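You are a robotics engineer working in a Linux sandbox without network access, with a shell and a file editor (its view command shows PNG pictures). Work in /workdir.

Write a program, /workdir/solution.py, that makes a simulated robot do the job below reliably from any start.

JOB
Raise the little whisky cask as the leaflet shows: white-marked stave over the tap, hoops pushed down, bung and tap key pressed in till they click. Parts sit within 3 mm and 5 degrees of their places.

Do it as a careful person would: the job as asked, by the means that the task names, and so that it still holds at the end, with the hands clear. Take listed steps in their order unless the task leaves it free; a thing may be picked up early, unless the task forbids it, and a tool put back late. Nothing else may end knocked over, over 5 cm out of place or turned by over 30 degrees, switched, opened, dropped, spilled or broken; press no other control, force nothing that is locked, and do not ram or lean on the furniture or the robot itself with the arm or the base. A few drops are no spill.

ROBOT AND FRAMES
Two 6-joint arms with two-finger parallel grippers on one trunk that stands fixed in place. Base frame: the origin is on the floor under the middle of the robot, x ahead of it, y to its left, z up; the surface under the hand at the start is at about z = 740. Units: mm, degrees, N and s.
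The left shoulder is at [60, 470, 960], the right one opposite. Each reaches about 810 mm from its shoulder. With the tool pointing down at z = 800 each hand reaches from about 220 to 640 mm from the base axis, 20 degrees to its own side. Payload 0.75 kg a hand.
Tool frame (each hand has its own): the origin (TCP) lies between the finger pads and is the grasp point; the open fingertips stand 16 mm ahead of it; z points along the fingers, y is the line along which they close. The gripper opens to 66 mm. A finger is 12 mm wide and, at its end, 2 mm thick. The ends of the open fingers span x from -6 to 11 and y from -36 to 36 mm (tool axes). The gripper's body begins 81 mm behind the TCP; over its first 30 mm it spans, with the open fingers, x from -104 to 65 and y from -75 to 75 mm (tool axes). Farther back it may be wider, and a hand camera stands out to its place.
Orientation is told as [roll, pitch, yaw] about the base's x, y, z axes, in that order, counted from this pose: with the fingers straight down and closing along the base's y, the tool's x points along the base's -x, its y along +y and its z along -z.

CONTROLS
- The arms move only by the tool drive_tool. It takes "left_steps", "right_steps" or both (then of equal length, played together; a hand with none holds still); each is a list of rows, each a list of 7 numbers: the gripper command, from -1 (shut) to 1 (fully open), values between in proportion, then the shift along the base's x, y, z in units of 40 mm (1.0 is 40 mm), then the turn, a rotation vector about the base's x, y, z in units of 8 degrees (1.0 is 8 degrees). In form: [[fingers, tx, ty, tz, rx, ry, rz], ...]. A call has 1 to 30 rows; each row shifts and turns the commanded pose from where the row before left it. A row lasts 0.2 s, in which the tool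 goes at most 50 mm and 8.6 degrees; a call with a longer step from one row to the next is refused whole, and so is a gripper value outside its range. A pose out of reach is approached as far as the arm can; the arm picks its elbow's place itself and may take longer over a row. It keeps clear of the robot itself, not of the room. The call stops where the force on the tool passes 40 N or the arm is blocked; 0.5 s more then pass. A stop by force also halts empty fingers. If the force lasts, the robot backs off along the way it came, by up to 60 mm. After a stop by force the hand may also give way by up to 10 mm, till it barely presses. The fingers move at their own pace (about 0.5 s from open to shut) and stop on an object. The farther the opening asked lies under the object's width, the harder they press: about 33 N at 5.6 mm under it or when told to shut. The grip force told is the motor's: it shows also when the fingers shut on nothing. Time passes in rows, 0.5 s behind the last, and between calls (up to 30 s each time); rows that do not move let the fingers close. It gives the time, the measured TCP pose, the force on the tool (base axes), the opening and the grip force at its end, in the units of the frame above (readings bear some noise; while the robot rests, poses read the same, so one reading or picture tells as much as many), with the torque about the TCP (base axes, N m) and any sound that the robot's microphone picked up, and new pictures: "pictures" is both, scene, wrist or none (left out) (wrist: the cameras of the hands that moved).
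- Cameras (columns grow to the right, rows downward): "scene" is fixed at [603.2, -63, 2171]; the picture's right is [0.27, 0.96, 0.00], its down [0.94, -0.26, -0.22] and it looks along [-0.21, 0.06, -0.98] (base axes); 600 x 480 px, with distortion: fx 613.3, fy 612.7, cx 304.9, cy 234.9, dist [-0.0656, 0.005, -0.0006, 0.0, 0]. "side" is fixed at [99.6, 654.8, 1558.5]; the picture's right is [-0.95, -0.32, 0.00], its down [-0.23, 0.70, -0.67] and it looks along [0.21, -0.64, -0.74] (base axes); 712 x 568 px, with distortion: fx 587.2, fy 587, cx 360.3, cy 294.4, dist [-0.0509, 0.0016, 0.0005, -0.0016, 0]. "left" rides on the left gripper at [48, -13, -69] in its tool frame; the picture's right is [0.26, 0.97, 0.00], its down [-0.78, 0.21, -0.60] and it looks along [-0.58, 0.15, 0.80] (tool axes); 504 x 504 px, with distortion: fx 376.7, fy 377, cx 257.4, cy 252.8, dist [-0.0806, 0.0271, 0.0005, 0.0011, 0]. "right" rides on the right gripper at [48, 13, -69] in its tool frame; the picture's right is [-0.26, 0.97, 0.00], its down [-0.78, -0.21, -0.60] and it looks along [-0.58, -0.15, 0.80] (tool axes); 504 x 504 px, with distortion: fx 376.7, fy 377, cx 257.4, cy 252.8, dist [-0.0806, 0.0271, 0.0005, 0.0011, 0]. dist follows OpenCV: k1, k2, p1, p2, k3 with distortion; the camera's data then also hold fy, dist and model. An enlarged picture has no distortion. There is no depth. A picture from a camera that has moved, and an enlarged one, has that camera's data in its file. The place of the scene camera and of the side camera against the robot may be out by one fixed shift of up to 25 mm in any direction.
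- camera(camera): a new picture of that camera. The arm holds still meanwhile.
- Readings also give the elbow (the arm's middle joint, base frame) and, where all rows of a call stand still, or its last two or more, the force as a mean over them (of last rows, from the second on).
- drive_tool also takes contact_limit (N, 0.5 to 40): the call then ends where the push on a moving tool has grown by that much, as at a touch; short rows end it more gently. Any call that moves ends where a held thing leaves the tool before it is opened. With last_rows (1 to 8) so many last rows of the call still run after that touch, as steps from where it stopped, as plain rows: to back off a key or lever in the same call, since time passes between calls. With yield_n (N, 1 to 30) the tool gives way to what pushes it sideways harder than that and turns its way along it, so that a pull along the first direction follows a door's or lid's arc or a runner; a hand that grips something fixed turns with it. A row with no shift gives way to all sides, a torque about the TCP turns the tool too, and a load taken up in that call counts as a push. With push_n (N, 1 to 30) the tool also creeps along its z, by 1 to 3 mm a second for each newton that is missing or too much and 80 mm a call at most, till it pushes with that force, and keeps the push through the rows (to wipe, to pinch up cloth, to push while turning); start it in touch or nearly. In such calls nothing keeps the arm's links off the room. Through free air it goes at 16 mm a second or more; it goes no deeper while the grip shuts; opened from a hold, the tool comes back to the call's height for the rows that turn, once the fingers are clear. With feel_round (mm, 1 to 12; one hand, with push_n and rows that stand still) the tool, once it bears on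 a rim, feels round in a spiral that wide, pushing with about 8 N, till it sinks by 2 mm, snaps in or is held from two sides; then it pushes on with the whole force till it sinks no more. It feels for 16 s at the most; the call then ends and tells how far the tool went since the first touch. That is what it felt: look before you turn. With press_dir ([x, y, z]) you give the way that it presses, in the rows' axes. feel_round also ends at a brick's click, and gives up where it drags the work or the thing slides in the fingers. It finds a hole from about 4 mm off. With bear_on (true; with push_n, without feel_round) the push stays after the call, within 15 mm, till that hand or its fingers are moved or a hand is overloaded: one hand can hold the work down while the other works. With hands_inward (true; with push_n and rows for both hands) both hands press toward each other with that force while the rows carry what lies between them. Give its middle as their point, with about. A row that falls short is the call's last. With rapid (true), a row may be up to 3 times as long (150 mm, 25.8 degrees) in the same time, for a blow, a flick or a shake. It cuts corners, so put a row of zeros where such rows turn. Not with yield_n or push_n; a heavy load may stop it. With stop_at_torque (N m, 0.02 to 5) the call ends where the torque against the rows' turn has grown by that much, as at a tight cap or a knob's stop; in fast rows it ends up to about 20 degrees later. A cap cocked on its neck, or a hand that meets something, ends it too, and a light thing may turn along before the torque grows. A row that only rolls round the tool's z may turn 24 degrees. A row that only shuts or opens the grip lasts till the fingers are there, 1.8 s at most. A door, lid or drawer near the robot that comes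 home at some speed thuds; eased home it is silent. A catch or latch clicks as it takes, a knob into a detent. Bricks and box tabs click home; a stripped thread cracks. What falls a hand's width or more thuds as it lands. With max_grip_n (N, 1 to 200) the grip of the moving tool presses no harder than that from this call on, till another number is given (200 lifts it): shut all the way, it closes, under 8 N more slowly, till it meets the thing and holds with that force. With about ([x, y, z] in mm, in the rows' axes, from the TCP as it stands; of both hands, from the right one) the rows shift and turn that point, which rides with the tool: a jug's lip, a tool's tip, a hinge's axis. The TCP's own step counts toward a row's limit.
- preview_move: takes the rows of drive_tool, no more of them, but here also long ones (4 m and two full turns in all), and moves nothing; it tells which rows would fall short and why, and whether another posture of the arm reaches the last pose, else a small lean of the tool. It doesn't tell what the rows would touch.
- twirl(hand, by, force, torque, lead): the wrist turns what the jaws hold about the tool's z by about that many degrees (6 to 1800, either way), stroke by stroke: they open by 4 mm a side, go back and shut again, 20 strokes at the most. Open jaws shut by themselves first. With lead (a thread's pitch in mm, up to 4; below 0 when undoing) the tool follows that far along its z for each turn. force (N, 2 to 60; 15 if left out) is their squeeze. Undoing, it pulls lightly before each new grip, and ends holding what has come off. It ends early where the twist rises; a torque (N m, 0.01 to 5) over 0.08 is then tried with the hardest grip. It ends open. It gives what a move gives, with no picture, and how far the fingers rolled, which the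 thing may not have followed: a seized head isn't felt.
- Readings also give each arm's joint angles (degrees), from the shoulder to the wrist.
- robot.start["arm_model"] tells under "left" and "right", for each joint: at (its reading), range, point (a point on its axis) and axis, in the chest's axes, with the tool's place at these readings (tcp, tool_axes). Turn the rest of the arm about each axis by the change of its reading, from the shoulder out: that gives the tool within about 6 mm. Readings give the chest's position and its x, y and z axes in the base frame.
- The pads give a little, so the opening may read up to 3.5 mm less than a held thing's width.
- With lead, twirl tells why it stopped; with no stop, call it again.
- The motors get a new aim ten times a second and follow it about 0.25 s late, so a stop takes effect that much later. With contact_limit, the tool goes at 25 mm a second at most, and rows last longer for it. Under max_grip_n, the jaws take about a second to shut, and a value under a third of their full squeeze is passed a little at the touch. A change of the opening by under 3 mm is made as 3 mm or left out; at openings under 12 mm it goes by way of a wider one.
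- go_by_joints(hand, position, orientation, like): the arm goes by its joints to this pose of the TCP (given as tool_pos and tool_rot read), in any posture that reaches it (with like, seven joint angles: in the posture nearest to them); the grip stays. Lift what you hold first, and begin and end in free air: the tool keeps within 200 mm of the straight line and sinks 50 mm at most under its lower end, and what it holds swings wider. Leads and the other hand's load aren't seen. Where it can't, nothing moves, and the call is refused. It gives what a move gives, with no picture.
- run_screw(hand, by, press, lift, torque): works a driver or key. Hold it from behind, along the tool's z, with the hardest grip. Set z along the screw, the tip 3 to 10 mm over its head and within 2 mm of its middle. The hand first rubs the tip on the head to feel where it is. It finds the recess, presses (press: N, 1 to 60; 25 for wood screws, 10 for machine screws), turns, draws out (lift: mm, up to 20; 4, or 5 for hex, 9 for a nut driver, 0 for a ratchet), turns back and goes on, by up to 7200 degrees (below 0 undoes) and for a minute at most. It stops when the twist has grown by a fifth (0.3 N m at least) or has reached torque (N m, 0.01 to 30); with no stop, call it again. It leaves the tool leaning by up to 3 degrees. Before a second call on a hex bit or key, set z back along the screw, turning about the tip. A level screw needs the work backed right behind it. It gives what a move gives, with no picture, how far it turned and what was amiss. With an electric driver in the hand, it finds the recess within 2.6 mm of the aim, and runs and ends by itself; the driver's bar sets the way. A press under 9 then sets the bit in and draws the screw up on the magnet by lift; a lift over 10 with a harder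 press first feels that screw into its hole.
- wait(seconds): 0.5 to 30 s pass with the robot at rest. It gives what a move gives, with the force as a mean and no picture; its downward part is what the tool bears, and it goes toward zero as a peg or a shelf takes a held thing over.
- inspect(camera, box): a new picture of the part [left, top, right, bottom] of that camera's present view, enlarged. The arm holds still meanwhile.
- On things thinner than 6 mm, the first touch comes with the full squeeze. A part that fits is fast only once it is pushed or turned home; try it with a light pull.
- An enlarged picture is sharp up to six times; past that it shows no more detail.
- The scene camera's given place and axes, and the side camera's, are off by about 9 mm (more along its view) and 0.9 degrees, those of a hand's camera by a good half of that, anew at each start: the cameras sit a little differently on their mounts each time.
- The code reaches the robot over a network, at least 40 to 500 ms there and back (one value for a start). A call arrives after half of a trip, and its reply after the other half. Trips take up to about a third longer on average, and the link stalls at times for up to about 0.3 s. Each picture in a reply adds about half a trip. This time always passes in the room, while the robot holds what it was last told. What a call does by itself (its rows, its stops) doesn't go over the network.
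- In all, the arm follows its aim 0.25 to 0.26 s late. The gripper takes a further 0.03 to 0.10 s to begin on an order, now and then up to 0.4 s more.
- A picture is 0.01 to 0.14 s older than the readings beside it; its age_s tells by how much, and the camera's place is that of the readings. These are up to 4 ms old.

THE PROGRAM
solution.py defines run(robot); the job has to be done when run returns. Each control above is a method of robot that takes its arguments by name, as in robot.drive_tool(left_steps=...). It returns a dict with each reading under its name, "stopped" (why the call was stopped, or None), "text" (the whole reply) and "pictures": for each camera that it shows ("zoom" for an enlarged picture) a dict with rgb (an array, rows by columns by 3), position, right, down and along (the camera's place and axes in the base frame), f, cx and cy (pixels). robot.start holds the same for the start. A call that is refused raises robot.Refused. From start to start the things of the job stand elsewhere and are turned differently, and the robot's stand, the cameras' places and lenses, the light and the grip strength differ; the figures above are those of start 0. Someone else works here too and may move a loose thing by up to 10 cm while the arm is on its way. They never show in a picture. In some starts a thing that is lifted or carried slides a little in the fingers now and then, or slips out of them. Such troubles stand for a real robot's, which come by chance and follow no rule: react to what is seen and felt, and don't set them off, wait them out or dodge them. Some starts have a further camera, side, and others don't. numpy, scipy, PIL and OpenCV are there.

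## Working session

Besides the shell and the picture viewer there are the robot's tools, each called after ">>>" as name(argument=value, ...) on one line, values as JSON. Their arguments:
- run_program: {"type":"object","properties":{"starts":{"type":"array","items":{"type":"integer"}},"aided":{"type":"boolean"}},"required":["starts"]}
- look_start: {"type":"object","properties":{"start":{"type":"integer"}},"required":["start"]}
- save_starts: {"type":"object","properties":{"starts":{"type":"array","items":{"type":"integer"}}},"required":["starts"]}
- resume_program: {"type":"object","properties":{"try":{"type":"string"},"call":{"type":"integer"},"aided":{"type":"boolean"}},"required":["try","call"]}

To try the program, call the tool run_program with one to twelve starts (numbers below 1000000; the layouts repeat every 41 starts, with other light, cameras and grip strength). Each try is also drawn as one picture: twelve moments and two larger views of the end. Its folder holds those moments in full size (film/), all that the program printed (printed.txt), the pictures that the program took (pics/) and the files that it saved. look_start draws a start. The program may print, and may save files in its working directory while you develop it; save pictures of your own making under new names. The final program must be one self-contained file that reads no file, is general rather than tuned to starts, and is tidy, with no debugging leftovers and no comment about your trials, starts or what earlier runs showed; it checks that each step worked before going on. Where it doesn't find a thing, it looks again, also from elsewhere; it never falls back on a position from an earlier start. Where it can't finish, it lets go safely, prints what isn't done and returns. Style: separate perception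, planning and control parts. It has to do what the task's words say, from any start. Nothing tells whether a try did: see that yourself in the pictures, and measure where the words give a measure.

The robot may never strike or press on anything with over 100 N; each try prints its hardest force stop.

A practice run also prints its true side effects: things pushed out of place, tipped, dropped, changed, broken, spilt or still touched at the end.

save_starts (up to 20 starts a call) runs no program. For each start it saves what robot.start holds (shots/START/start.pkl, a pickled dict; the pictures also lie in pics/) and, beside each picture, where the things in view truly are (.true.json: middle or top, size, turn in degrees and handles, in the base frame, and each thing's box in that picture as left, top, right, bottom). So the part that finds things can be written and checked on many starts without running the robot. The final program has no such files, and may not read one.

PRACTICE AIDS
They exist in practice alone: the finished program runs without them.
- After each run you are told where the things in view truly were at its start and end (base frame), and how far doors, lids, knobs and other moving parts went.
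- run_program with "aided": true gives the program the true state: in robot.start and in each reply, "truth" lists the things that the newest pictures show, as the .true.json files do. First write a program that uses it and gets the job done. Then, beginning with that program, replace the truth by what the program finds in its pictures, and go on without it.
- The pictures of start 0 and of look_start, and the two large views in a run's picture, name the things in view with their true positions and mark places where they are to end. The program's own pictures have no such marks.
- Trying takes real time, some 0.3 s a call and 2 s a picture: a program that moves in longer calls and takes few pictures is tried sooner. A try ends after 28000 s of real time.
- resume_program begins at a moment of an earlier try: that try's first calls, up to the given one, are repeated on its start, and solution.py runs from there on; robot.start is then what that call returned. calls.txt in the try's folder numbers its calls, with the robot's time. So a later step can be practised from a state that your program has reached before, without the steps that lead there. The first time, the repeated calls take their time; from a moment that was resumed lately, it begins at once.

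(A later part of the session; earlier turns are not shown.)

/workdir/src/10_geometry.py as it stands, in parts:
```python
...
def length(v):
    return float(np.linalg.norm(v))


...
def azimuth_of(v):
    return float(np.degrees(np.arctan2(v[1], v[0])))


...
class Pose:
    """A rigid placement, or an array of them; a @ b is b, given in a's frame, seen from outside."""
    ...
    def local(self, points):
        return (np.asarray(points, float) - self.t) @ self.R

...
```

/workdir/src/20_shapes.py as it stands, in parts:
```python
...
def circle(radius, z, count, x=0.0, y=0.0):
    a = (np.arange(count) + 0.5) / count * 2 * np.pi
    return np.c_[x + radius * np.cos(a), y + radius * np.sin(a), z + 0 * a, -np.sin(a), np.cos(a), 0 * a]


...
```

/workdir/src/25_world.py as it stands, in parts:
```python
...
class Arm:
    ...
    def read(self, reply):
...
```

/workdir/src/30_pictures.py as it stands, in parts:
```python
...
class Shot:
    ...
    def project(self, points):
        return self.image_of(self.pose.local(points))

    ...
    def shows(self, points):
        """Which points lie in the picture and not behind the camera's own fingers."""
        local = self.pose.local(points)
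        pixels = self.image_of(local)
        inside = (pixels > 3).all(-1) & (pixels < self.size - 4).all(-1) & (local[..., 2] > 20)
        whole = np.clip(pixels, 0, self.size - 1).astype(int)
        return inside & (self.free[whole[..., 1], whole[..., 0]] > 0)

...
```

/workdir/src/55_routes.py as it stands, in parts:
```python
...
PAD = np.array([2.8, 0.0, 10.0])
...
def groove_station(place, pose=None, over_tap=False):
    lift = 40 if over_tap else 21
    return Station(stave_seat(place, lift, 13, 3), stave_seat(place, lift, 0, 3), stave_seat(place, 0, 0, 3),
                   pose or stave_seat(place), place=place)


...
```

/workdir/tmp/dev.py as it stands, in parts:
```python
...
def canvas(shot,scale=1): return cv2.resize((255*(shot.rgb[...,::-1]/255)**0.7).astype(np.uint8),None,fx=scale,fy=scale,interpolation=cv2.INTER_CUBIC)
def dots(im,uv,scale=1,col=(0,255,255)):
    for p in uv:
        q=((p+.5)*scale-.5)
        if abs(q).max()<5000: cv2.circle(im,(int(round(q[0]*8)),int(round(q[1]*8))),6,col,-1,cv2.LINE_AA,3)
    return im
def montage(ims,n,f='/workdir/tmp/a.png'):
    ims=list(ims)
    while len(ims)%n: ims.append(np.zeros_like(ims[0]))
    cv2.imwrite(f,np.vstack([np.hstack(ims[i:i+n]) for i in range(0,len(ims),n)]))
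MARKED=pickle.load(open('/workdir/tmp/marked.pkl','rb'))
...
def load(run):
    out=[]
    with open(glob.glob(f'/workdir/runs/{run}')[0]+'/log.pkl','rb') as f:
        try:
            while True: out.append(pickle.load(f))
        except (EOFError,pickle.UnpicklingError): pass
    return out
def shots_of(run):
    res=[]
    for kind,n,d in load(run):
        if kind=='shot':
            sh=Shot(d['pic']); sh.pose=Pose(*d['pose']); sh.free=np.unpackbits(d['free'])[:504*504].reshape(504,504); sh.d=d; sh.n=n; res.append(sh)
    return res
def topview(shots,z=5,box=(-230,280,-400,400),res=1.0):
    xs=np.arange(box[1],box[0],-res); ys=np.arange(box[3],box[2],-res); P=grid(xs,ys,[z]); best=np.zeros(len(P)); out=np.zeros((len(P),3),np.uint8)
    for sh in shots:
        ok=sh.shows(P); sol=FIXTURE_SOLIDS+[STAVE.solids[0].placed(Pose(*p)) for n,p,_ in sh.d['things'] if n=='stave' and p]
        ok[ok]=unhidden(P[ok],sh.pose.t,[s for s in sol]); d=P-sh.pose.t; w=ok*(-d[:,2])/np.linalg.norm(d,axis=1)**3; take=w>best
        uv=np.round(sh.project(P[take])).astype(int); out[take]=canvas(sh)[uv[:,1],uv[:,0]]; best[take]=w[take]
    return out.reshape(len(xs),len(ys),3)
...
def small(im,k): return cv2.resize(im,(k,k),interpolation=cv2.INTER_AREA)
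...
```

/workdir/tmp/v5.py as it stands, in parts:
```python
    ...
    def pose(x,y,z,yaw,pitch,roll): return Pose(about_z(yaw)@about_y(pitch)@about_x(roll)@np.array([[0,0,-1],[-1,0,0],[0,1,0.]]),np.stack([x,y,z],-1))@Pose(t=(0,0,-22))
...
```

```bash
cd /workdir; cat build.sh src/dev_trace.py tmp/dev.py tmp/mock.py tmp/u3.py tmp/r2.py
```

```text
#!/bin/bash
# ./build.sh [dev]
cd /workdir; cat src/[0-9]*.py > solution.py
if [ "$1" = dev ]; then cat src/dev_trace.py >> solution.py; fi
python3 -m py_compile solution.py && wc -l solution.py

# ---------------- dev only ----------------
import faulthandler, pickle, time, traceback, os, sys
LIMIT = 1800
class Trace:
    def __init__(s, robot):
        s.robot, s.start, s.Refused, s.n, s.t = robot, robot.start, robot.Refused, 0, 0
        s.f = open('log.pkl', 'wb'); s.txt = open('log.txt', 'w'); s.t0 = time.time(); s.truth = robot.start.get('truth')
        s.dump('start', dict(robot.start))
    def dump(s, kind, d):
        pickle.dump((kind, s.n, d), s.f); s.f.flush()
    def note(s, *a):
        print(f'{s.n:4d} {s.t:6.1f}', *a, file=s.txt, flush=True)
    def __getattr__(s, name):
        def f(**k):
            if time.time() - s.t0 > LIMIT - 60: raise SystemExit('dev time limit')
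            r = getattr(s.robot, name)(**k); s.n += 1; s.t = r.get('time_s', s.t)
            if r.get('pictures'): s.truth = r.get('truth')
            s.dump('call', dict(name=name, args=k, reply={a: b for a, b in r.items() if a != 'pictures'}))
            if r.get('stopped'): s.note('STOPPED', r['stopped'])
            extra = [l for l in r['text'].split('\n') if not l.startswith(('left_', 'right_', 'time_s', 'chest', 'left joints', 'right joints', 'truth')) and 'pics/' not in l and l.strip() not in ('', 'taken')]
            if extra: s.note('TEXT', ' | '.join(extra)[:300])
            return r
        return f
TR = None
def note(*a):
    if TR: TR.note(*a)
def P_(p): return None if p is None else (p.R.copy(), p.t.copy())
def wrap_(cls, name, before=None, after=None):
    old = getattr(cls, name)
    def new(self, *a, **k):
        b = before(self, *a, **k) if before else None
        r = old(self, *a, **k)
        if after: after(self, r, *a, **k)
        return r
    setattr(cls, name, new)
def r1(v): return np.round(v, 1).tolist()
def _shot(self, shot, *a, **k):
    shot.n = TR.n; shot.told = shot.pose; shot.pic = self.servo.reply['pictures'][self.arm.hand]
def _sight(self, ok, shot, *a, **k):
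    arm = self.arm
    note('look', arm.hand, ok, 'miss', r1(length(shot.told((0, 0, 200)) - shot.pose((0, 0, 200)))), 'doubt', r1(self.calibration.doubt(arm.q)[0]))
    TR.dump('shot', dict(hand=arm.hand, pic=shot.pic, pose=P_(shot.pose), told=P_(shot.told), tool=P_(arm.tool), q=arm.q, width=arm.width, free=np.packbits(shot.free), ok=ok,
        things=[(t.name, P_(t.pose), t.sure) for t in self.world.things], held=[a.held and self.world.things.index(a.held) for a in self.world.arms], truth=TR.truth))
wrap_(Hand, 'shoot', after=_shot); wrap_(Hand, 'sight', after=_sight)
def _line(self, r, tool, *a, **k): note('  line', self.arm.hand, 'err', r1(tool.step_to(self.arm.tool)), 'F', self.reply[self.arm.hand + '_ft_force'], 'w', self.arm.width)
def _settle(self, r, tool, *a, **k): note('  settle', 'err', r1(tool.step_to(self.arm.tool)))
def _travel(self, r, P, *a, **k): note('  travel', self.arm.hand, len(P), 'err', r1(self.arm.tool_at(P[-1]).step_to(self.arm.tool)), 'q', np.round(self.arm.q).tolist())
wrap_(Servo, 'line', after=_line); wrap_(Servo, 'settle', after=_settle); wrap_(Servo, 'travel', after=_travel)
wrap_(Servo, 'shut', after=lambda s, r: note('  shut', s.arm.width))
wrap_(Hand, 'take', before=lambda s, t, g, i, *a, **k: note('TAKE', s.arm.hand, t.name, s.world.things.index(t), 'grip', i))
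class Pk(pickle.Pickler):
    def persistent_id(s, o):
        if isinstance(o, Trace): return 'TR'
        if isinstance(o, type) and globals().get(o.__name__) is o and o.__module__ == Pose.__module__: return o.__name__
        if isinstance(o, Shape):
            for k, v in globals().items():
                if v is o: return k
                if isinstance(v, (list, tuple)) and k.isupper():
                    for i, x in enumerate(v):
                        if x is o: return f'{k}[{i}]'
class Upk(pickle.Unpickler):
    def persistent_load(s, k): return eval(k)
def checkpoint(job, label):
    with open(f'ck_{TR.n}.pkl', 'wb') as f: Pk(f).dump(job)
    note('CHECKPOINT', label)
def truth_note(job):
    if not TR.truth: return
    off = np.r_[np.array([t['centre'] for t in TR.start['truth'] if 'marked' in t['name']][0][:2]) - (11, 135.9), 740] if any('marked' in t['name'] for t in TR.start.get('truth', ())) else None
    if off is None: return
    out = []
    for t in TR.truth:
        c = np.array(t['centre']) - off
        if 'stave' in t['name'] and length(c[:2]) < 90:
            k = round((azimuth_of(c) - 180) / 30) % 12; l = stave_seat(k).local(c) - (0, 0, 70)
            if np.abs(l).max() > 1.8: out.append((k, r1(l)))
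    if out: note('TRUTH off', out)
wrap_(Cooper, 'raise_stave', after=lambda s, r, *a: (truth_note(s), checkpoint(s, 'stave')))
if os.path.exists('/workdir/src/dev_extra.py'): exec(open('/workdir/src/dev_extra.py').read())
_run = run
def run(robot):
    global TR
    faulthandler.dump_traceback_later(LIMIT, exit=True, file=open('hang.txt', 'w'))
    TR = Trace(robot)
    try: _run(TR)
    except BaseException: note(traceback.format_exc()); print(traceback.format_exc()[-500:])
    print('calls', TR.n, 'sim', TR.t, 'real', round(time.time() - TR.t0))
    faulthandler.cancel_dump_traceback_later()
import os,glob,pickle,json,time,sys
os.environ['OMP_NUM_THREADS']='1'; os.environ['OPENBLAS_NUM_THREADS']='1'
for f in sorted(glob.glob('/workdir/src/[0-9]*.py')): exec(compile(open(f).read(),f,'exec'))
np.set_printoptions(precision=2,suppress=True,linewidth=200)
def start_of(s): return pickle.load(open(f'/workdir/shots/{s%41}/start.pkl','rb'))
def canvas(shot,scale=1): return cv2.resize((255*(shot.rgb[...,::-1]/255)**0.7).astype(np.uint8),None,fx=scale,fy=scale,interpolation=cv2.INTER_CUBIC)
def dots(im,uv,scale=1,col=(0,255,255)):
    for p in uv:
        q=((p+.5)*scale-.5)
        if abs(q).max()<5000: cv2.circle(im,(int(round(q[0]*8)),int(round(q[1]*8))),6,col,-1,cv2.LINE_AA,3)
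    return im
def montage(ims,n,f='/workdir/tmp/a.png'):
    ims=list(ims)
    while len(ims)%n: ims.append(np.zeros_like(ims[0]))
    cv2.imwrite(f,np.vstack([np.hstack(ims[i:i+n]) for i in range(0,len(ims),n)]))
MARKED=pickle.load(open('/workdir/tmp/marked.pkl','rb'))
LAYOUTS={}
for _s,_m in sorted(MARKED.items()): LAYOUTS.setdefault(tuple(_m),_s)
def ideal_world(s):
    w=World(start_of(s))
    for a in w.arms: a.stand=standing(*(MARKED[s%41]-(11,135.9)),TABLE).inverse(); a.mount=a.chain.tool(a.q).inverse()@Shot(start_of(s)['pictures'][a.hand]).pose
    return w
def load(run):
    out=[]
    with open(glob.glob(f'/workdir/runs/{run}')[0]+'/log.pkl','rb') as f:
        try:
            while True: out.append(pickle.load(f))
        except (EOFError,pickle.UnpicklingError): pass
    return out
def shots_of(run):
    res=[]
    for kind,n,d in load(run):
        if kind=='shot':
            sh=Shot(d['pic']); sh.pose=Pose(*d['pose']); sh.free=np.unpackbits(d['free'])[:504*504].reshape(504,504); sh.d=d; sh.n=n; res.append(sh)
    return res
def topview(shots,z=5,box=(-230,280,-400,400),res=1.0):
    xs=np.arange(box[1],box[0],-res); ys=np.arange(box[3],box[2],-res); P=grid(xs,ys,[z]); best=np.zeros(len(P)); out=np.zeros((len(P),3),np.uint8)
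    for sh in shots:
        ok=sh.shows(P); sol=FIXTURE_SOLIDS+[STAVE.solids[0].placed(Pose(*p)) for n,p,_ in sh.d['things'] if n=='stave' and p]
        ok[ok]=unhidden(P[ok],sh.pose.t,[s for s in sol]); d=P-sh.pose.t; w=ok*(-d[:,2])/np.linalg.norm(d,axis=1)**3; take=w>best
        uv=np.round(sh.project(P[take])).astype(int); out[take]=canvas(sh)[uv[:,1],uv[:,0]]; best[take]=w[take]
    return out.reshape(len(xs),len(ys),3)
def zooms_of(run):
    res=collections.defaultdict(list)
    for kind,n,d in load(run):
        if kind=='zoom': sh=Shot(d['pic']); sh.pose=Pose(*d['pose']); sh.d=d; res[d['name']].append(sh)
    return res
def small(im,k): return cv2.resize(im,(k,k),interpolation=cv2.INTER_AREA)
def pfit(shots,model,p0,reaches=(14,10,7,5,4,3,3),sd=3,slack=.4,show=True):
    """model(p,eye)->visible edges (bench frame); each view may shift a bit"""
    p=np.r_[p0,np.zeros(3*len(shots))].astype(float); n=len(p0); prior=np.r_[np.broadcast_to(1/np.array(sd,float),n),np.full(3*len(shots),3/slack)]; q0=p.copy()
    for reach in reaches:
        rows=[];rhs=[]
        for i,sh in enumerate(shots):
            def f(p): e,_=model(p[:n],sh); e=e.copy(); e[:,:3]+=p[n+3*i:n+3*i+3]; return e
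            e=f(p); vis=model(p[:n],sh)[1]&sh.shows(e[:,:3]); px,nr=sh.edge_normals(e); off,found=sh.find_edges(px,nr,reach,1.0); ok=vis&found
            J=np.stack([((sh.project(f(p+.01*d)[:,:3])-px)*nr).sum(1)*100 if k<n or 0<=k-n-3*i<3 else np.zeros(len(e)) for k,d in enumerate(np.eye(len(p)))],1)
            rows.append(J[ok]); rhs.append(off[ok])
        J=np.vstack(rows); b=np.concatenate(rhs); d=np.zeros(len(p))
        for sc in (reach,reach/2,reach/3,reach/4):
            w=1/(1+((b-J@d)/sc)**2)**2; d=np.linalg.solve(J.T@(J*w[:,None])+np.diag(prior**2),J.T@(w*b)-prior**2*(p-q0))
        p+=d
    ims=[]
    for i,sh in enumerate(shots):
        e,vis=model(p[:n],sh); ims.append(dots(canvas(sh),sh.project(e[vis,:3]+p[n+3*i:n+3*i+3])))
    if show: print(p[:n].round(2),'support',(np.abs(b-J@d)<1.5).mean().round(2),'shifts',np.linalg.norm(p[n:].reshape(-1,3),axis=1).round(1))
    return p[:n],ims
def lathe_model(rings,solids,x,y,sh,sides=()):
    eye=sh.pose.t-(x,y,0); e=np.vstack([circle(r,z,48) for r,z in rings]+[flanks(r,a,b,eye,6) for r,a,b in sides]); vis=unhidden(e[:,:3],eye,solids); e[:,:2]+=(x,y); return e,vis
# kinematic mock: no pictures, perfect calibration
import os,sys; os.makedirs('/tmp/mock',exist_ok=True); os.chdir('/tmp/mock')
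exec(open('/workdir/tmp/dev.py').read())
class Mock:
    class Refused(Exception): pass
    def __init__(s,n):
        s.start=start_of(n); s.r=dict(s.start,stopped=None,text=''); s.ch={h:Chain(h,s.start) for h in HANDS}
        s.cmd={h:pose_from_reading(s.start[h+'_tool_pos'],s.start[h+'_tool_rot']) for h in HANDS}; s.t=0; s.grip=9
    def out(s,h):
        p=s.cmd[h]; q=s.ch[h].solve(p); assert np.isfinite(q).all(),'unreachable command'
        sv=s.servos[h]; q=q+sv.sag(q); old=s.ch[h].joints_of(s.r[h+'_joint angles']); q=np.clip(old,q-sv.friction(q),q+sv.friction(q)); p=s.ch[h].tool(q)
        s.r=dict(s.r); s.r.update({h+'_tool_pos':p.t.tolist(),h+'_tool_rot':angles_of(p).tolist(),h+'_joint angles':np.insert(q*s.ch[h].signs,2,0).tolist(),'time_s':s.t}); return s.r
    def go_by_joints(s,hand,position,orientation,like): s.cmd[hand]=pose_from_reading(position,orientation); s.t+=1; return s.out(hand)
    def drive_tool(s,**k):
        for h in HANDS:
            for row in k.get(h+'_steps',()):
                st=np.array(row[1:])*ROW_UNITS; assert length(st[:3])<50 and length(st[3:])<8.6 and abs(row[0])<=1
                s.cmd[h]=s.cmd[h].moved(st); s.t+=.2; s.out(h); s.r[h+'_gripper_width']=max(33*(row[0]+1),s.grip-1)
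        s.t+=.8; return s.r
    def camera(s,camera): s.t+=.4; return s.r
def mock_job(n):
    robot=Mock(n); job=Cooper(robot); robot.servos={a.hand:h.servo for a,h in job.hands.items()}
    for a in job.world.arms: a.stand=standing(*(MARKED[n%41]-(11,135.9)),TABLE).inverse()
    return robot,job
find_bench=lambda *a: Pose()
def _sight(self,shot,without=()):
    self.calibration.see_bench(shot.pose,np.diag([10,10,10,500,500,500.])); return True
Hand.sight=_sight
if __name__=='__main__':
    import faulthandler; faulthandler.dump_traceback_later(500,exit=True)
    for n in map(int,sys.argv[1:]):
        t=time.time(); robot,job=mock_job(n)
        try: job.work()
        except Mishap as e: print('MISHAP',e); import traceback; traceback.print_exc(limit=-3)
        print(n,'sim',round(robot.t),'cpu',round(time.time()-t),[len(h.calibration.sightings) for h in job.hands.values()])
exec(open('/workdir/tmp/dev.py').read())
R=[]; t0=time.time()
for s in (0,32,21,7):
    S=shots_of(f'014_start{s}'); off=np.r_[MARKED[s]-(11,135.9),740]; prev=66
    H=[match([sh],HOLDER,HOLDER_POSE,FIXTURE_SOLIDS[:-1],np.eye(6)[[0,1,5]],(5,5,3),grid(span(8,1),span(8,1))) for sh in S[:14]]; print('holder',[(h.pose.t[:2].round(1).tolist()) for h in H if h.good][:4])
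    for sh in S:
        tool=Pose(*sh.d['tool']); near=length(tool.t[:2])<100 and tool.t[2]<260
        if not near or sh.d['width']<60: continue
        at=round((azimuth_of(tool.t+22*tool.R[:,2])-180)/30)%12; true={}
        for t in sh.d['truth']:
            c=np.array(t['centre'])-off
            if 'stave' in t['name'] and length(c[:2])<90: k=round((azimuth_of(c)-180)/30)%12; true[k]=stave_seat(k).local(c)-(0,0,70)
        for k,l in true.items():
            others=FIXTURE_SOLIDS+[STAVE.solids[0].placed(stave_seat(j)) for j in true if j!=k]
            g=stave_in_groove([sh],k,others); e=stave_seat(k).local(g.pose((0,0,70)))-(0,0,70)
            R.append((s,sh.n,k,min((k-at)%12,(at-k)%12),g.good,g.support,g.count,*l,*e))
R=np.array(R,float); print(time.time()-t0,len(R))
for d in (0,1,2,3):
    m=np.minimum(R[:,3],3)==d; g=m&(R[:,4]>0); E=R[g,10:]-R[g,7:10]; bad=np.abs(E).max(1)>2
    print('dist',d,m.sum(),'good',g.sum(),'bad',bad.sum(),'sd',E[~bad].std(0),'support',np.percentile(R[m,5],[10,50,90]),'count',np.percentile(R[m,6],[10,50,90]),'out of seat',(m&(R[:,8]<-3)).sum(),(g&(R[:,8]<-3)).sum()); print(R[g][bad][:6])
exec(open('/workdir/tmp/dev.py').read())
for m,s in sorted(LAYOUTS.items(),key=lambda k:-np.hypot(k[0][0]-71,k[0][1]-606)):
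    w=ideal_world(s); t0=time.time(); order=stave_order(w,w.staves[0]); t1=time.time(); out=[]; filled=set(); worst=0; fails=0
    for a in w.arms: a.q=np.array([0,-45,120,0,70,0.])
    for st,k in order:
        solids=w.solids([st])+[LOOSE_LAYER]
        cost,moves=cheapest_route(w.arms,[open_station(st.pose)],[groove_station(j) for j in range(1,12) if j not in filled and j!=k],[groove_station(k,over_tap=k==0)],lambda a,x:grip_costs(a,STAVE_GRIPS,x,solids))
        out.append(f'{w.staves.index(st)}'+''.join(f'>{mv.arm.hand[0]}{(mv.grip//4)*5-70}>{mv.end.place}' for mv in moves)+('' if moves else f'>FAIL{k}'))
        for mv in moves:
            a=mv.arm; g=STAVE_GRIPS.poses[mv.grip]; t=time.time()
            p=find_path(Room(a,solids+[LOOSE_LAYER],9,g.local(STAVE.skin),w.other(a)),a.joints_for(mv.start.way[0]@g),a.joints_for(mv.end.way[0]@g)); worst=max(worst,time.time()-t)
            if p is None: out[-1]+='!NOPATH'
            else: P=np.array([a.joints_for(mv.start.way[0]@g)]+p); fails=max(fails,travel(P[1:],P[:-1]).sum()-travel(P[0],P[-1]))
        st.pose=stave_seat(k); filled.add(k)
    print(tuple(map(int,m)),f'{t1-t0:.1f}s {time.time()-t1:.1f}s {worst:.1f}s',round(fails),' '.join(out))
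```

```bash
cd /workdir; timeout 550 python3 tmp/u3.py; cat tmp/c5.py tmp/u1.py
```

```text
holder [[-15.2, -305.8], [-14.8, -305.2], [-14.4, -304.6], [-15.1, -305.4]]
holder [[-15.3, -304.7], [-15.2, -305.4], [-15.5, -305.1], [-14.9, -304.8]]
holder [[-9.0, -297.8], [-14.8, -305.1], [-15.2, -304.8], [-16.4, -304.8]]
holder [[-14.6, -305.1], [-14.7, -304.8], [-14.6, -304.1], [-15.7, -305.6]]
13.484186887741089 402
dist 0 72 good 71 bad 5 sd [0.7  0.62 0.07] support [0.75 0.9  1.  ] count [18.  28.  36.9] out of seat 0 0
[[ 32.    42.     0.     0.     1.     0.79  38.    -0.9    0.41  -0.29  -0.66   0.2    5.  ]
 [ 32.   229.     5.     0.     1.     0.74  23.     9.09  -1.32   8.59   3.26   0.95  10.18]
 [ 32.   378.     6.     0.     1.     1.    27.     3.9    0.41  -0.29   1.7    0.02  -0.04]
 [ 21.    45.     0.     0.     1.     0.75  28.    -0.9   -0.59  -0.38  -0.96   0.56   5.05]
 [ 21.    65.     2.     0.     1.     0.89  27.     1.17  -0.61  -0.38  -1.03   0.55  -0.11]]
dist 1 64 good 51 bad 7 sd [0.78 0.64 0.1 ] support [0.58 0.88 1.  ] count [16.  25.  36.7] out of seat 21 13
[[  0.   273.     0.     1.     1.     0.97  31.     1.1    0.41  -0.29   3.15  -0.06   5.05]
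 [ 32.    66.     0.     1.     1.     0.92  25.    -0.9    0.41  -0.29  -4.73   1.47   9.85]
 [ 32.    69.     0.     1.     1.     0.74  39.    -0.9    0.41  -0.29  -0.59  -0.35   5.06]
 [ 32.   112.     0.     1.     1.     0.84  25.     0.1    0.41  -0.29  -4.19   1.36   9.91]
 [ 32.   253.     0.     1.     1.     0.92  25.     0.1   -0.59  -0.38  -4.87   1.62   9.83]
 [ 21.   429.     6.     1.     1.     0.84  25.    -1.1   -6.56  -0.9    1.08  -6.24  -0.83]]
dist 2 66 good 47 bad 6 sd [0.87 0.63 0.1 ] support [0.47 0.81 1.  ] count [ 8.5 19.  34. ] out of seat 16 9
[[  0.   160.     4.     2.     1.     0.83  12.     0.56  -1.61  -0.47   1.9    0.96  20.09]
 [  0.   296.     0.     2.     1.     0.91  22.     1.1    0.41  -0.29  -2.13   1.05   4.89]
 [ 32.   276.     0.     2.     1.     0.8   20.     0.1   -0.59  -0.38  -3.32   0.32   0.02]
 [ 32.   351.     5.     2.     1.     0.58  45.     9.09  -1.32   8.59   3.65   0.73   4.95]
 [ 21.    65.     0.     2.     1.     0.82  22.    -0.9   -0.59  -0.38  -2.9   -0.39  -0.02]
 [ 21.   377.     4.     2.     1.     0.76  17.     1.06  -0.74  -0.39  -4.25   0.67  -0.43]]
dist 3 200 good 37 bad 12 sd [0.67 0.81 0.14] support [0.   0.   0.93] count [ 0.  0. 17.] out of seat 50 8
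[[  0.   203.     3.     3.     1.     0.87  15.     1.    -0.69  -0.39   2.4    0.04   5.  ]
 [  0.   318.     0.     3.     1.     1.    25.     1.1    0.41  -0.29  -1.38   1.96   4.71]
 [  0.   318.     6.     3.     1.     0.82  11.    -2.1    0.41  -0.29   3.4   -0.94   9.98]
 [ 32.   132.     0.     3.     1.     0.83  24.     0.1    0.41  -0.29   2.53   1.58   4.8 ]
 [ 32.   253.     2.     3.     1.     0.92  12.     1.94  -5.92  -0.84  -0.3    1.97  19.81]
 [ 32.   299.     0.     3.     1.     0.93  15.     0.1   -0.59  -0.38  -1.26   1.28   4.92]]
exec(open('/workdir/tmp/dev.py').read())
# how far off is the calibrated camera in the close views?
ims=[]
for s in (32,21,7,0):
    out=[]
    for sh in shots_of(f'014_start{s}'):
        tool=Pose(*sh.d['tool']); near=length(tool.t[:2])<100 and tool.t[2]<260
        if not near or sh.d['width']<60: continue
        sh.pose=told=Pose(*sh.d['told']); th=sh.d['things']
        fit=locate_camera(sh,FIXTURES+[(STAVE,Pose(*p)) for n,p,u in th if u],[STAVE.solids[0].placed(Pose(*p)) for n,p,u in th if not u],[2]*3+[.5]*3,14)
        e=(sh.pose@told.inverse()@tool).t-tool.t; out.append(f"{sh.n}{sh.d['hand'][0]}{'+' if sh.d['ok'] else '-'} {e.round(1)}({fit.support:.2f},{fit.count})".replace('  ',' '))
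        if (s,sh.n) in ((32,378),(21,140),(7,152),(21,114)): sh.pose=told; ims.append(small(dots(canvas(sh),sh.project(seen_edges(sh,FIXTURES)[:,:3])),400))
    print(s,*out)
montage(ims,4)
exec(open('/workdir/tmp/dev.py').read())
for s in (0,32,4,21,14,7,1,3):
    S=shots_of(f'014_start{s}'); off=np.r_[MARKED[s]-(11,135.9),740]; state={}; out=[]; prev=None
    for sh in S:
        tool=Pose(*sh.d['tool']); near=length(tool.t[:2])<100 and tool.t[2]<260; at=round((azimuth_of(tool.t+22*tool.R[:,2])-180)/30)%12
        ph='rack' if not near else 'hold' if sh.d['width']<15 else 'after' if prev=='hold' else 'before'
        for t in sh.d['truth']:
            c=np.array(t['centre'])-off
            if 'stave' in t['name'] and length(c[:2])<90 and c[2]<138:
                k=round((azimuth_of(c)-180)/30)%12; l=stave_seat(k).local(c)-(0,0,70); o=-l[1]
                if abs(o-state.get(k,0))>2.5: out.append(f"[{sh.n} p{k} {o:.0f} {ph} {sh.d['hand'][0]}{at} tilt{angle_between(tool.R[:,2],-EZ):.0f} nb{[int((k+d)%12 in state) for d in (-1,1)]}]")
                state[k]=o
        prev=ph
    print(s,*out)
```

View /workdir/start0/pics/000_side.png

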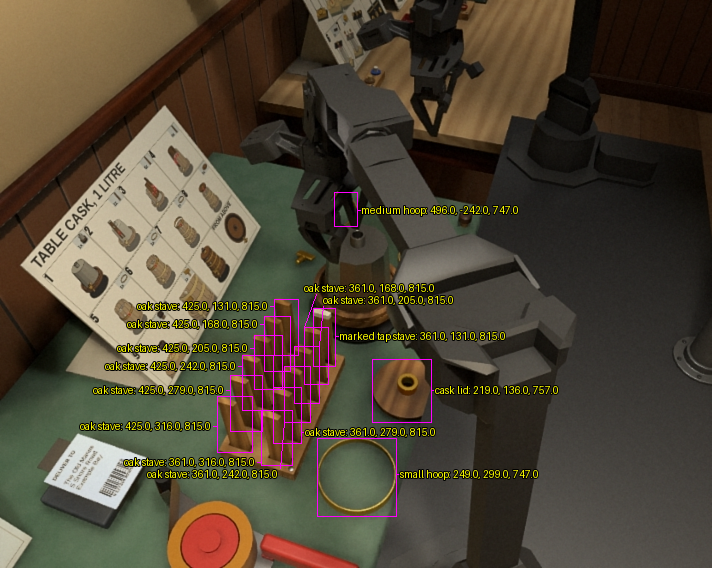

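```bash
cd /workdir; cat > tmp/u4.py <<'EOF'
exec(open('/workdir/tmp/dev.py').read())
for s in (32,21,7,0,4,14,1,3):
    S=shots_of(f'014_start{s}'); off=np.r_[MARKED[s]-(11,135.9),740]; out=[]
    L=load(f'014_start{s}')
    for sh in S:
        tool=Pose(*sh.d['tool']); near=length(tool.t[:2])<110 and tool.t[2]<280
        if not near or sh.d['width']>15: continue
        at=round((azimuth_of(tool(PAD))-180)/30)%12
        want=groove_station(at,over_tap=at==0).way[0]
        cs=[np.array(t['centre'])-off for t in sh.d['truth'] if 'stave' in t['name']]
        if cs:
            c=min(cs,key=lambda c:length(c-want((0,0,70)))); e=want.local(c)-(0,0,70)
            out.append(f"{sh.n}{sh.d['hand'][0]}p{at}:{e.round(0).astype(int).tolist()}" if length(e)<15 else f'{sh.n}p{at}:-')
    print(s,*out)
EOF
timeout 300 python3 tmp/u4.py; grep -n "TAKE\|TRUTH" runs/014_start32/log.txt | cut -c1-220
```

```text
32 34rp0:[0, 0, 0] 54lp11:[-2, 1, 1] 82rp4:[1, 0, 0] 104lp11:[-2, -1, 2] 123rp3:[0, -1, 0] 143lp8:[1, -2, -1] 170rp2:[1, 0, 0] 190lp1:[-1, 1, 4] 221rp5:[1, -1, -1] 240lp11:[-2, 0, 4] 265rp10:[0, 1, -1] 287rp9:[-1, 0, -1] 313rp8:[-3, 0, 0] 339rp7:[0, -1, -2] 365rp6:[1, -2, -3]
21 34lp0:[0, -2, 1] 54lp2:[1, -1, 1] 80rp5:[0, 0, 2] 105lp1:[2, 0, 1] 125rp4:[5, 0, 2] 150lp1:[4, 0, 1] 169rp3:[0, 1, 1] 195lp2:[2, -2, 6] 223rp6:[1, 0, 1] 245lp11:[-1, -2, -1] 267lp1:[-1, 0, 0] 292rp10:[-2, -1, 1] 314lp1:[-1, 0, 0] 335rp9:[2, 1, 3] 362lp2:[-2, 0, -1] 387lp1:[0, -1, 1] 414lp7:[-1, -2, 2] 439lp8:[1, -1, 1]
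7 38lp0:[1, 1, 3] 62lp2:[1, 0, 2] 90rp5:[3, 0, -1] 114lp2:[1, 1, 0] 142rp4:[2, 3, 2] 163lp3:[-1, 1, 0] 187lp2:[-2, 1, 0] 212lp1:[0, -1, 2] 234lp6:[1, 3, 1] 258lp10:[1, -1, -1] 281lp7:[1, 1, -1] 306lp8:[-2, 0, 1] 326lp9:[0, 0, 0] 343lp11:[1, -1, -1]
0 29lp0:[0, -1, 2] 50lp1:[1, -1, 1] 75rp4:[-1, 3, 2] 97lp5:[-1, 0, 1] 121lp3:[-1, -1, 2] 146lp2:[1, -1, 2] 170lp1:[1, -1, 1] 192lp6:[-4, 1, 2] 213lp7:[-1, 2, 2] 234lp8:[0, 2, 2] 259lp11:[2, 0, 2] 281lp10:[2, 0, 1] 306lp9:[0, 1, 2]
4 34lp0:[0, -3, 1] 57lp1:[1, 0, 2] 80lp2:[0, -1, 1] 105lp3:[0, -1, 3] 127lp4:[-4, 1, -3] 152lp5:[-1, 0, -1] 174lp11:[1, -1, 0] 199lp10:[-1, -2, -2] 225lp9:[0, 0, -2] 250lp8:[1, 2, -1] 271lp7:[0, 2, -3] 295lp6:[-1, -1, 0]
14 32lp0:[0, -2, 1] 49lp3:[2, -1, 5] 73rp5:[6, 2, 3] 95lp4:[1, -2, 4] 114lp3:[0, -1, 0] 137lp2:[0, 1, 1] 161lp1:[1, -2, 1] 183lp6:[-2, 1, 1] 204lp7:[-1, 2, -3] 225lp8:[-1, 1, -2] 244lp11:[2, 0, 0] 268lp10:[0, 1, -1] 288lp9:[1, 1, 0]
1 47lp0:[0, 1, 2] 68lp4:[-2, -2, 2] 90lp3:[3, -3, 6] 115lp2:[4, 0, 5] 135lp1:[0, 0, 3] 157lp5:[-3, -2, 3] 180lp6:[-1, 2, 2] 203lp7:[-2, -2, 2] 224lp11:[1, 1, 3] 250lp10:[-2, -2, 1] 271lp8:[0, -1, 4] 295lp9:[-3, -1, 2]
3 36lp0:[-1, 0, 1] 51lp1:[0, -1, 1] 72lp2:[1, 0, 0] 93lp3:[3, 1, 3] 114lp4:[2, 0, 1] 140lp5:[-2, -1, 0] 165lp11:[0, 2, 2] 185lp8:[-1, -1, 1] 205lp10:[-1, 1, 0] 225lp9:[-1, -1, 0] 245lp7:[-1, 0, 0] 265lp6:[1, -1, 2]
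23:  25   55.6 TAKE right stave 0 grip 56
41:  42   93.7 TAKE left stave 11 grip 19
58:  66  143.6 TAKE right stave 11 grip 45
78:  91  188.3 TAKE left stave 9 grip 21
95: 112  237.1 TAKE right stave 9 grip 57
115: 132  275.5 TAKE left stave 8 grip 84
132: 154  322.3 TAKE right stave 8 grip 56
152: 178  367.7 TAKE left stave 7 grip 26
169: 205  414.7 TRUTH off [(0, [-1.9, 0.4, -0.3]), (3, [2.0, -5.7, -0.8]), (2, [1.9, -5.9, -0.8])]
171: 205  414.7 TAKE right stave 6 grip 24
188: 229  463.1 TRUTH off [(0, [-1.9, 0.4, -0.3]), (4, [1.7, -5.7, -0.8]), (3, [2.0, -5.7, -0.8]), (2, [1.9, -5.9, -0.8]), (5, [9.1, -1.3, 8.6])]
190: 229  463.1 TAKE left stave 10 grip 17
206: 253  507.3 TRUTH off [(4, [1.7, -5.7, -0.8]), (3, [2.0, -5.7, -0.8]), (2, [1.9, -5.9, -0.8]), (5, [9.1, -1.3, 8.6])]
208: 253  507.3 TAKE right stave 2 grip 49
225: 276  548.3 TRUTH off [(4, [1.7, -5.7, -0.8]), (3, [2.0, -5.7, -0.8]), (2, [1.9, -5.9, -0.8]), (5, [9.1, -1.3, 8.6])]
227: 276  548.3 TAKE right stave 4 grip 37
243: 299  586.0 TRUTH off [(4, [1.7, -5.7, -0.8]), (3, [2.0, -5.7, -0.8]), (2, [1.9, -5.9, -0.8]), (5, [9.1, -1.3, 8.6])]
245: 299  586.0 TAKE right stave 5 grip 29
261: 325  632.2 TRUTH off [(4, [1.7, -5.7, -0.8]), (3, [2.0, -5.7, -0.8]), (2, [1.9, -5.9, -0.8]), (5, [9.1, -1.3, 8.6]), (9, [2.0, -1.5, -0.5])]
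263: 325  632.2 TAKE right stave 3 grip 41
279: 351  678.2 TRUTH off [(4, [1.7, -5.7, -0.8]), (3, [2.0, -5.7, -0.8]), (7, [1.9, -1.1, -0.4]), (2, [1.9, -5.9, -0.8]), (5, [9.1, -1.3, 8.6]), (9, [2.0, -1.5, -0.5])]
281: 351  678.2 TAKE right stave 1 grip 49
297: 378  725.4 TRUTH off [(4, [0.6, -15.4, -1.7]), (3, [2.0, -5.7, -0.8]), (8, [2.9, -1.7, -0.5]), (7, [4.1, -1.2, -0.4]), (6, [3.9, 0.4, -0.3]), (2, [1.9, -5.9, -0.8]), (5, [4.1, 0.1, -0.3]), (9, [2.0, -1.5, -0.5])]
```

```bash
cd /workdir; sed -n 171,188p runs/014_start32/log.txt | cut -c1-200; cat > tmp/u5.py <<'EOF'
exec(open('/workdir/tmp/dev.py').read())
S=shots_of('014_start32'); ims=[small(canvas(sh),420) for sh in S if 205<=sh.n<=229]; montage(ims,4)
off=np.r_[MARKED[32]-(11,135.9),740]
for sh in S:
    if 205<=sh.n<=229: print(sh.n,[( (np.array(t['centre'])-off).round(0).tolist(), t.get('turn'),t.get('size')) for t in sh.d['truth'] if 'stave' in t['name']][:12])
print(S[20].d['truth'][0])
EOF
timeout 100 python3 tmp/u5.py | cut -c1-900
```

```text
 205  414.7 TAKE right stave 6 grip 24
 207  422.9   travel left 1 err [0.2, 1.3, 0.9, -0.1, -0.1, 0.1] q [1.0, -40.0, 110.0, -0.0, 85.0, 0.0]
 209  430.4   travel right 1 err [0.7, -1.0, 0.5, -0.0, -0.3, 0.1] q [73.0, 54.0, 41.0, -35.0, 76.0, 84.0]
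 210  430.4 look right True miss 0.5 doubt 0.5
 212  434.7   line right err [2.1, -1.1, 1.9, 0.2, -0.3, 0.0] F [-3.5, -8.4, -0.1] w 19.8
 216  439.1   settle err [-0.7, -0.2, 0.4, 0.1, -0.1, 0.0]
 217  440.5   shut 7.6
 218  442.6   line right err [-0.6, -1.4, -0.9, -0.1, 0.1, 0.2] F [-0.2, 0.8, -2.7] w 7.6
 220  451.0   travel right 4 err [1.4, -1.6, -1.2, -0.1, 0.1, 0.0] q [30.0, -1.0, 120.0, 42.0, 27.0, -55.0]
 221  451.0 look right True miss 0.6 doubt 0.4
 222  452.3   settle err [-0.0, -0.7, -0.1, 0.3, -0.1, 0.1]
 223  454.1   line right err [0.7, -0.5, -0.8, -0.1, 0.0, 0.2] F [4.4, 2.3, -1.9] w 7.6
 223  454.1   settle err [0.7, -0.5, -0.8, -0.1, 0.0, 0.2]
 224  457.0   line right err [3.4, 2.9, 10.0, 1.5, -0.9, -0.3] F [1.6, 0.5, 11.2] w 7.6
 225  458.8   line right err [7.3, 0.7, 10.5, 1.6, -1.3, -1.0] F [4.4, 1.0, 11.9] w 7.6
 227  461.7   line right err [0.7, -1.5, -0.9, -0.1, -0.2, 0.0] F [-0.7, 0.1, -3.2] w 19.8
 229  463.1 look right False miss 0.0 doubt 0.4
 229  463.1 TRUTH off [(0, [-1.9, 0.4, -0.3]), (4, [1.7, -5.7, -0.8]), (3, [2.0, -5.7, -0.8]), (2, [1.9, -5.9, -0.8]), (5, [9.1, -1.3, 8.6])]
205 [([-55.0, 2.0, 132.0], None, [34.0, 9.0, 140.0]), ([29.0, -47.0, 132.0], None, [34.0, 9.0, 140.0]), ([2.0, -61.0, 132.0], None, [34.0, 9.0, 140.0]), ([-47.0, -28.0, 132.0], None, [34.0, 9.0, 140.0]), ([75.0, 210.0, 75.0], None, [34.0, 9.0, 140.0]), ([75.0, 173.0, 75.0], None, [34.0, 9.0, 140.0]), ([75.0, 136.0, 75.0], None, [34.0, 9.0, 140.0]), ([11.0, 321.0, 75.0], None, [34.0, 9.0, 140.0]), ([-29.0, -54.0, 132.0], None, [34.0, 9.0, 140.0]), ([11.0, 247.0, 75.0], None, [34.0, 9.0, 140.0]), ([11.0, 210.0, 75.0], None, [34.0, 9.0, 140.0]), ([11.0, 173.0, 75.0], None, [34.0, 9.0, 140.0])]
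210 [([-55.0, 2.0, 132.0], None, [34.0, 9.0, 140.0]), ([29.0, -47.0, 132.0], None, [34.0, 9.0, 140.0]), ([2.0, -61.0, 132.0], None, [34.0, 9.0, 140.0]), ([-47.0, -28.0, 132.0], None, [34.0, 9.0, 140.0]), ([75.0, 210.0, 75.0], None, [34.0, 9.0, 140.0]), ([75.0, 173.0, 75.0], None, [34.0, 9.0, 140.0]), ([75.0, 136.0, 75.0], None, [34.0, 9.0, 140.0]), ([11.0, 321.0, 75.0], None, [34.0, 9.0, 140.0]), ([-29.0, -54.0, 132.0], None, [34.0, 9.0, 140.0]), ([11.0, 247.0, 75.0], None, [34.0, 9.0, 140.0]), ([11.0, 210.0, 75.0], None, [34.0, 9.0, 140.0]), ([11.0, 173.0, 75.0], None, [34.0, 9.0, 140.0])]
221 [([-55.0, 2.0, 132.0], None, [34.0, 9.0, 140.0]), ([29.0, -47.0, 132.0], None, [34.0, 9.0, 140.0]), ([2.0, -61.0, 132.0], None, [34.0, 9.0, 140.0]), ([-47.0, -28.0, 132.0], None, [34.0, 9.0, 140.0]), ([75.0, 210.0, 75.0], None, [34.0, 9.0, 140.0]), ([75.0, 173.0, 75.0], None, [34.0, 9.0, 140.0]), ([75.0, 136.0, 75.0], None, [34.0, 9.0, 140.0]), ([11.0, 321.0, 75.0], None, [34.0, 9.0, 140.0]), ([-29.0, -54.0, 132.0], None, [34.0, 9.0, 140.0]), ([61.0, -34.0, 152.0], None, [34.0, 9.0, 140.0]), ([11.0, 210.0, 75.0], None, [34.0, 9.0, 140.0]), ([11.0, 173.0, 75.0], None, [34.0, 9.0, 140.0])]
229 [([-55.0, 2.0, 132.0], None, [34.0, 9.0, 140.0]), ([32.0, -52.0, 132.0], None, [34.0, 9.0, 140.0]), ([2.0, -61.0, 132.0], None, [34.0, 9.0, 140.0]), ([-47.0, -28.0, 132.0], None, [34.0, 9.0, 140.0]), ([75.0, 210.0, 75.0], None, [34.0, 9.0, 140.0]), ([75.0, 173.0, 75.0], None, [34.0, 9.0, 140.0]), ([75.0, 136.0, 75.0], None, [34.0, 9.0, 140.0]), ([11.0, 321.0, 75.0], None, [34.0, 9.0, 140.0]), ([-29.0, -54.0, 132.0], None, [34.0, 9.0, 140.0]), ([53.0, -20.0, 141.0], None, [34.0, 9.0, 140.0]), ([11.0, 210.0, 75.0], None, [34.0, 9.0, 140.0]), ([11.0, 173.0, 75.0], None, [34.0, 9.0, 140.0])]
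{'name': 'marked tap stave', 'centre': [295.0, -156.0, 872.0], 'size': [34.0, 9.0, 140.0], 'yaw': -90.0, 'tilt': 5, 'foot_top_z': [802.0, 942.0]}
```

View /workdir/tmp/a.png

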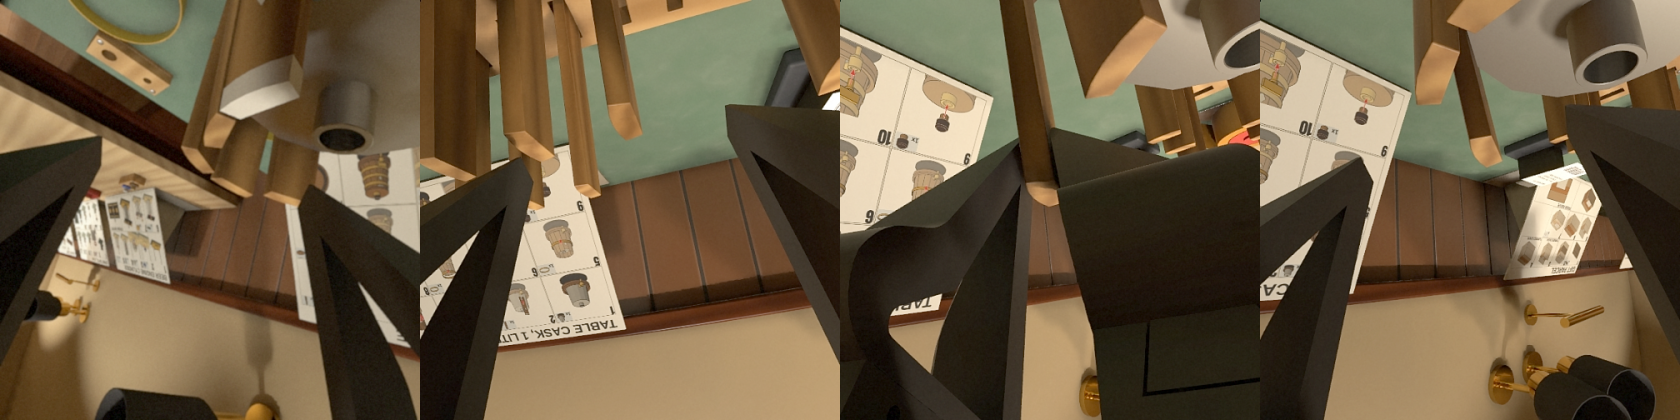

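```bash
cd /workdir; cat runs/014_start*/log.txt | grep TEXT | cut -c13-200 | sort | uniq -c | sort -rn | head; cat > tmp/u6.py <<'EOF'
exec(open('/workdir/tmp/dev.py').read())
ims=[]
for s in (0,32,4,21,14,7,1,3):
    S=shots_of(f'014_start{s}'); S=[sh for sh in S if sh.d['ok'] and sh.pose.t[2]>300 and sh.d['width']>60]
    ims.append(topview(S[:14],res=1.8))
montage(ims,4)
L=load('014_start0'); print([d for k,n,d in L if k=='call'][40]['reply'].keys())
EOF
timeout 300 python3 tmp/u6.py
```

```text
dict_keys(['stopped', 'text', 'time_s', 'left_tool_pos', 'left_tool_rot', 'left_ft_force', 'left_moment', 'left_gripper_width', 'left_gripper_force', 'left_joint angles', 'left_elbow', 'right_tool_pos', 'right_tool_rot', 'right_ft_force', 'right_moment', 'right_gripper_width', 'right_gripper_force', 'right_joint angles', 'right_elbow', "right joints allow a turn about the tool's z of", 'chest position', 'chest axes', 'truth'])
```

View /workdir/tmp/a.png

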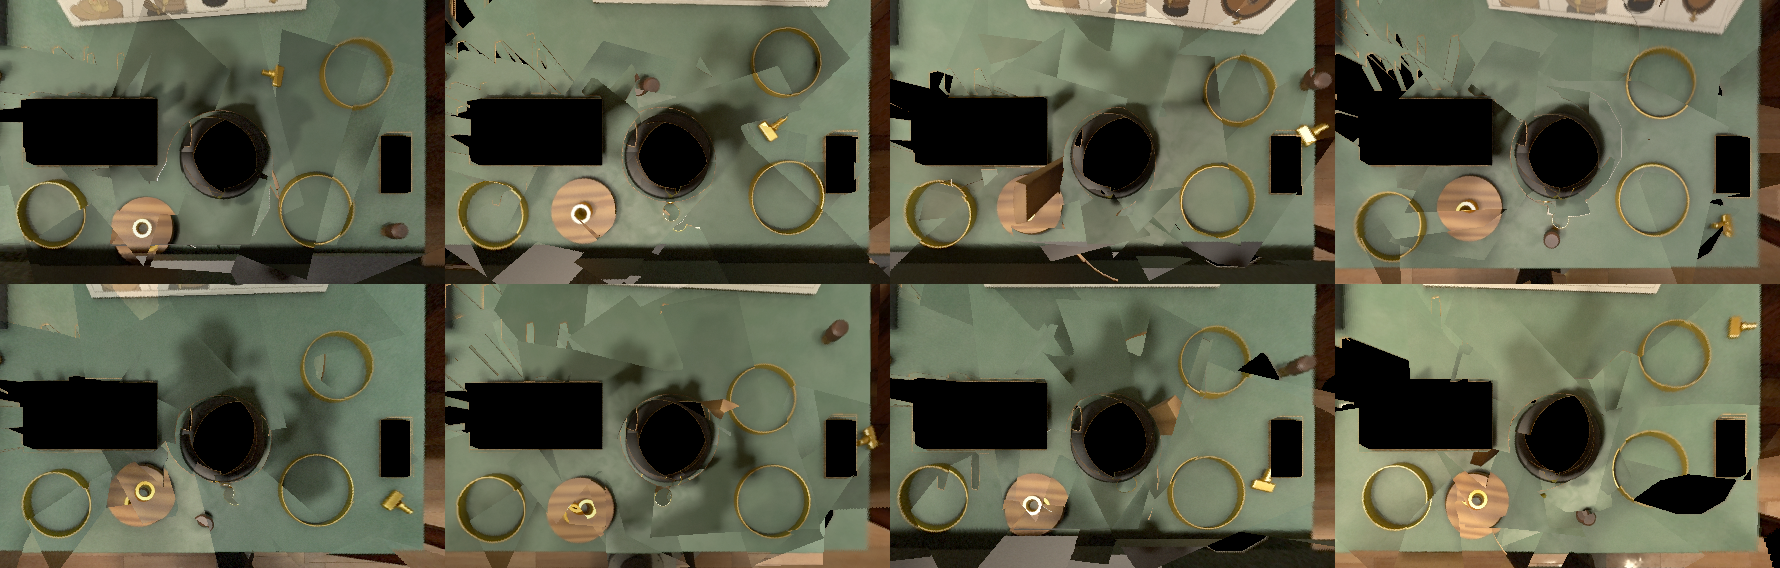

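```bash
cd /workdir; ls -la src; cat > tmp/u7.py <<'EOF'
exec(open('/workdir/tmp/dev.py').read())
S=[sh for s in (0,21,3) for sh in shots_of(f'014_start{s}') if sh.d['ok'] and sh.d['width']>60 and sh.shows(circle(80,0,12)[:,:3]).all()]
S.sort(key=lambda sh: sh.pose.t[2]/length(sh.pose.t))
ims=[]
for sh in S[:3]:
    e=np.vstack([circle(r,z,40) for r,z in ((80,0),(80,8),(77.1,46.6))])
    c=sh.project(np.array([0,0,40.])).astype(int); im=dots(canvas(sh,2),sh.project(e[:,:3]),2)
    im=cv2.copyMakeBorder(im,300,300,300,300,0); ims.append(im[2*c[1]+50:2*c[1]+550,2*c[0]+50:2*c[0]+550]); print(sh.pose.t)
montage(ims,3)
EOF
timeout 200 python3 tmp/u7.py
```

```text
total 112
drwxr-xr-x  2 agent agent  4096 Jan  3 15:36 .
drwxr-xr-x 10 agent agent  4096 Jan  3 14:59 ..
-rw-r--r--  1 agent agent  7220 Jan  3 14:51 10_geometry.py
-rw-r--r--  1 agent agent 14185 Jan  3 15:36 20_shapes.py
-rw-r--r--  1 agent agent  4634 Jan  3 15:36 25_world.py
-rw-r--r--  1 agent agent 14600 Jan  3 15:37 30_pictures.py
-rw-r--r--  1 agent agent  5866 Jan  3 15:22 35_calibration.py
-rw-r--r--  1 agent agent  2987 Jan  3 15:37 40_things.py
-rw-r--r--  1 agent agent  4659 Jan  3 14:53 50_paths.py
-rw-r--r--  1 agent agent  7452 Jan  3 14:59 55_routes.py
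-rw-r--r--  1 agent agent  5885 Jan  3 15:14 60_servo.py
-rw-r--r--  1 agent agent  6324 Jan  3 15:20 65_hands.py
-rw-r--r--  1 agent agent  2153 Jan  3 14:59 70_job.py
-rw-r--r--  1 agent agent  5099 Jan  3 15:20 dev_trace.py
[ 52.12 277.39 359.85]
[-117.84  249.45  358.91]
[-112.38  249.98  363.5 ]
```

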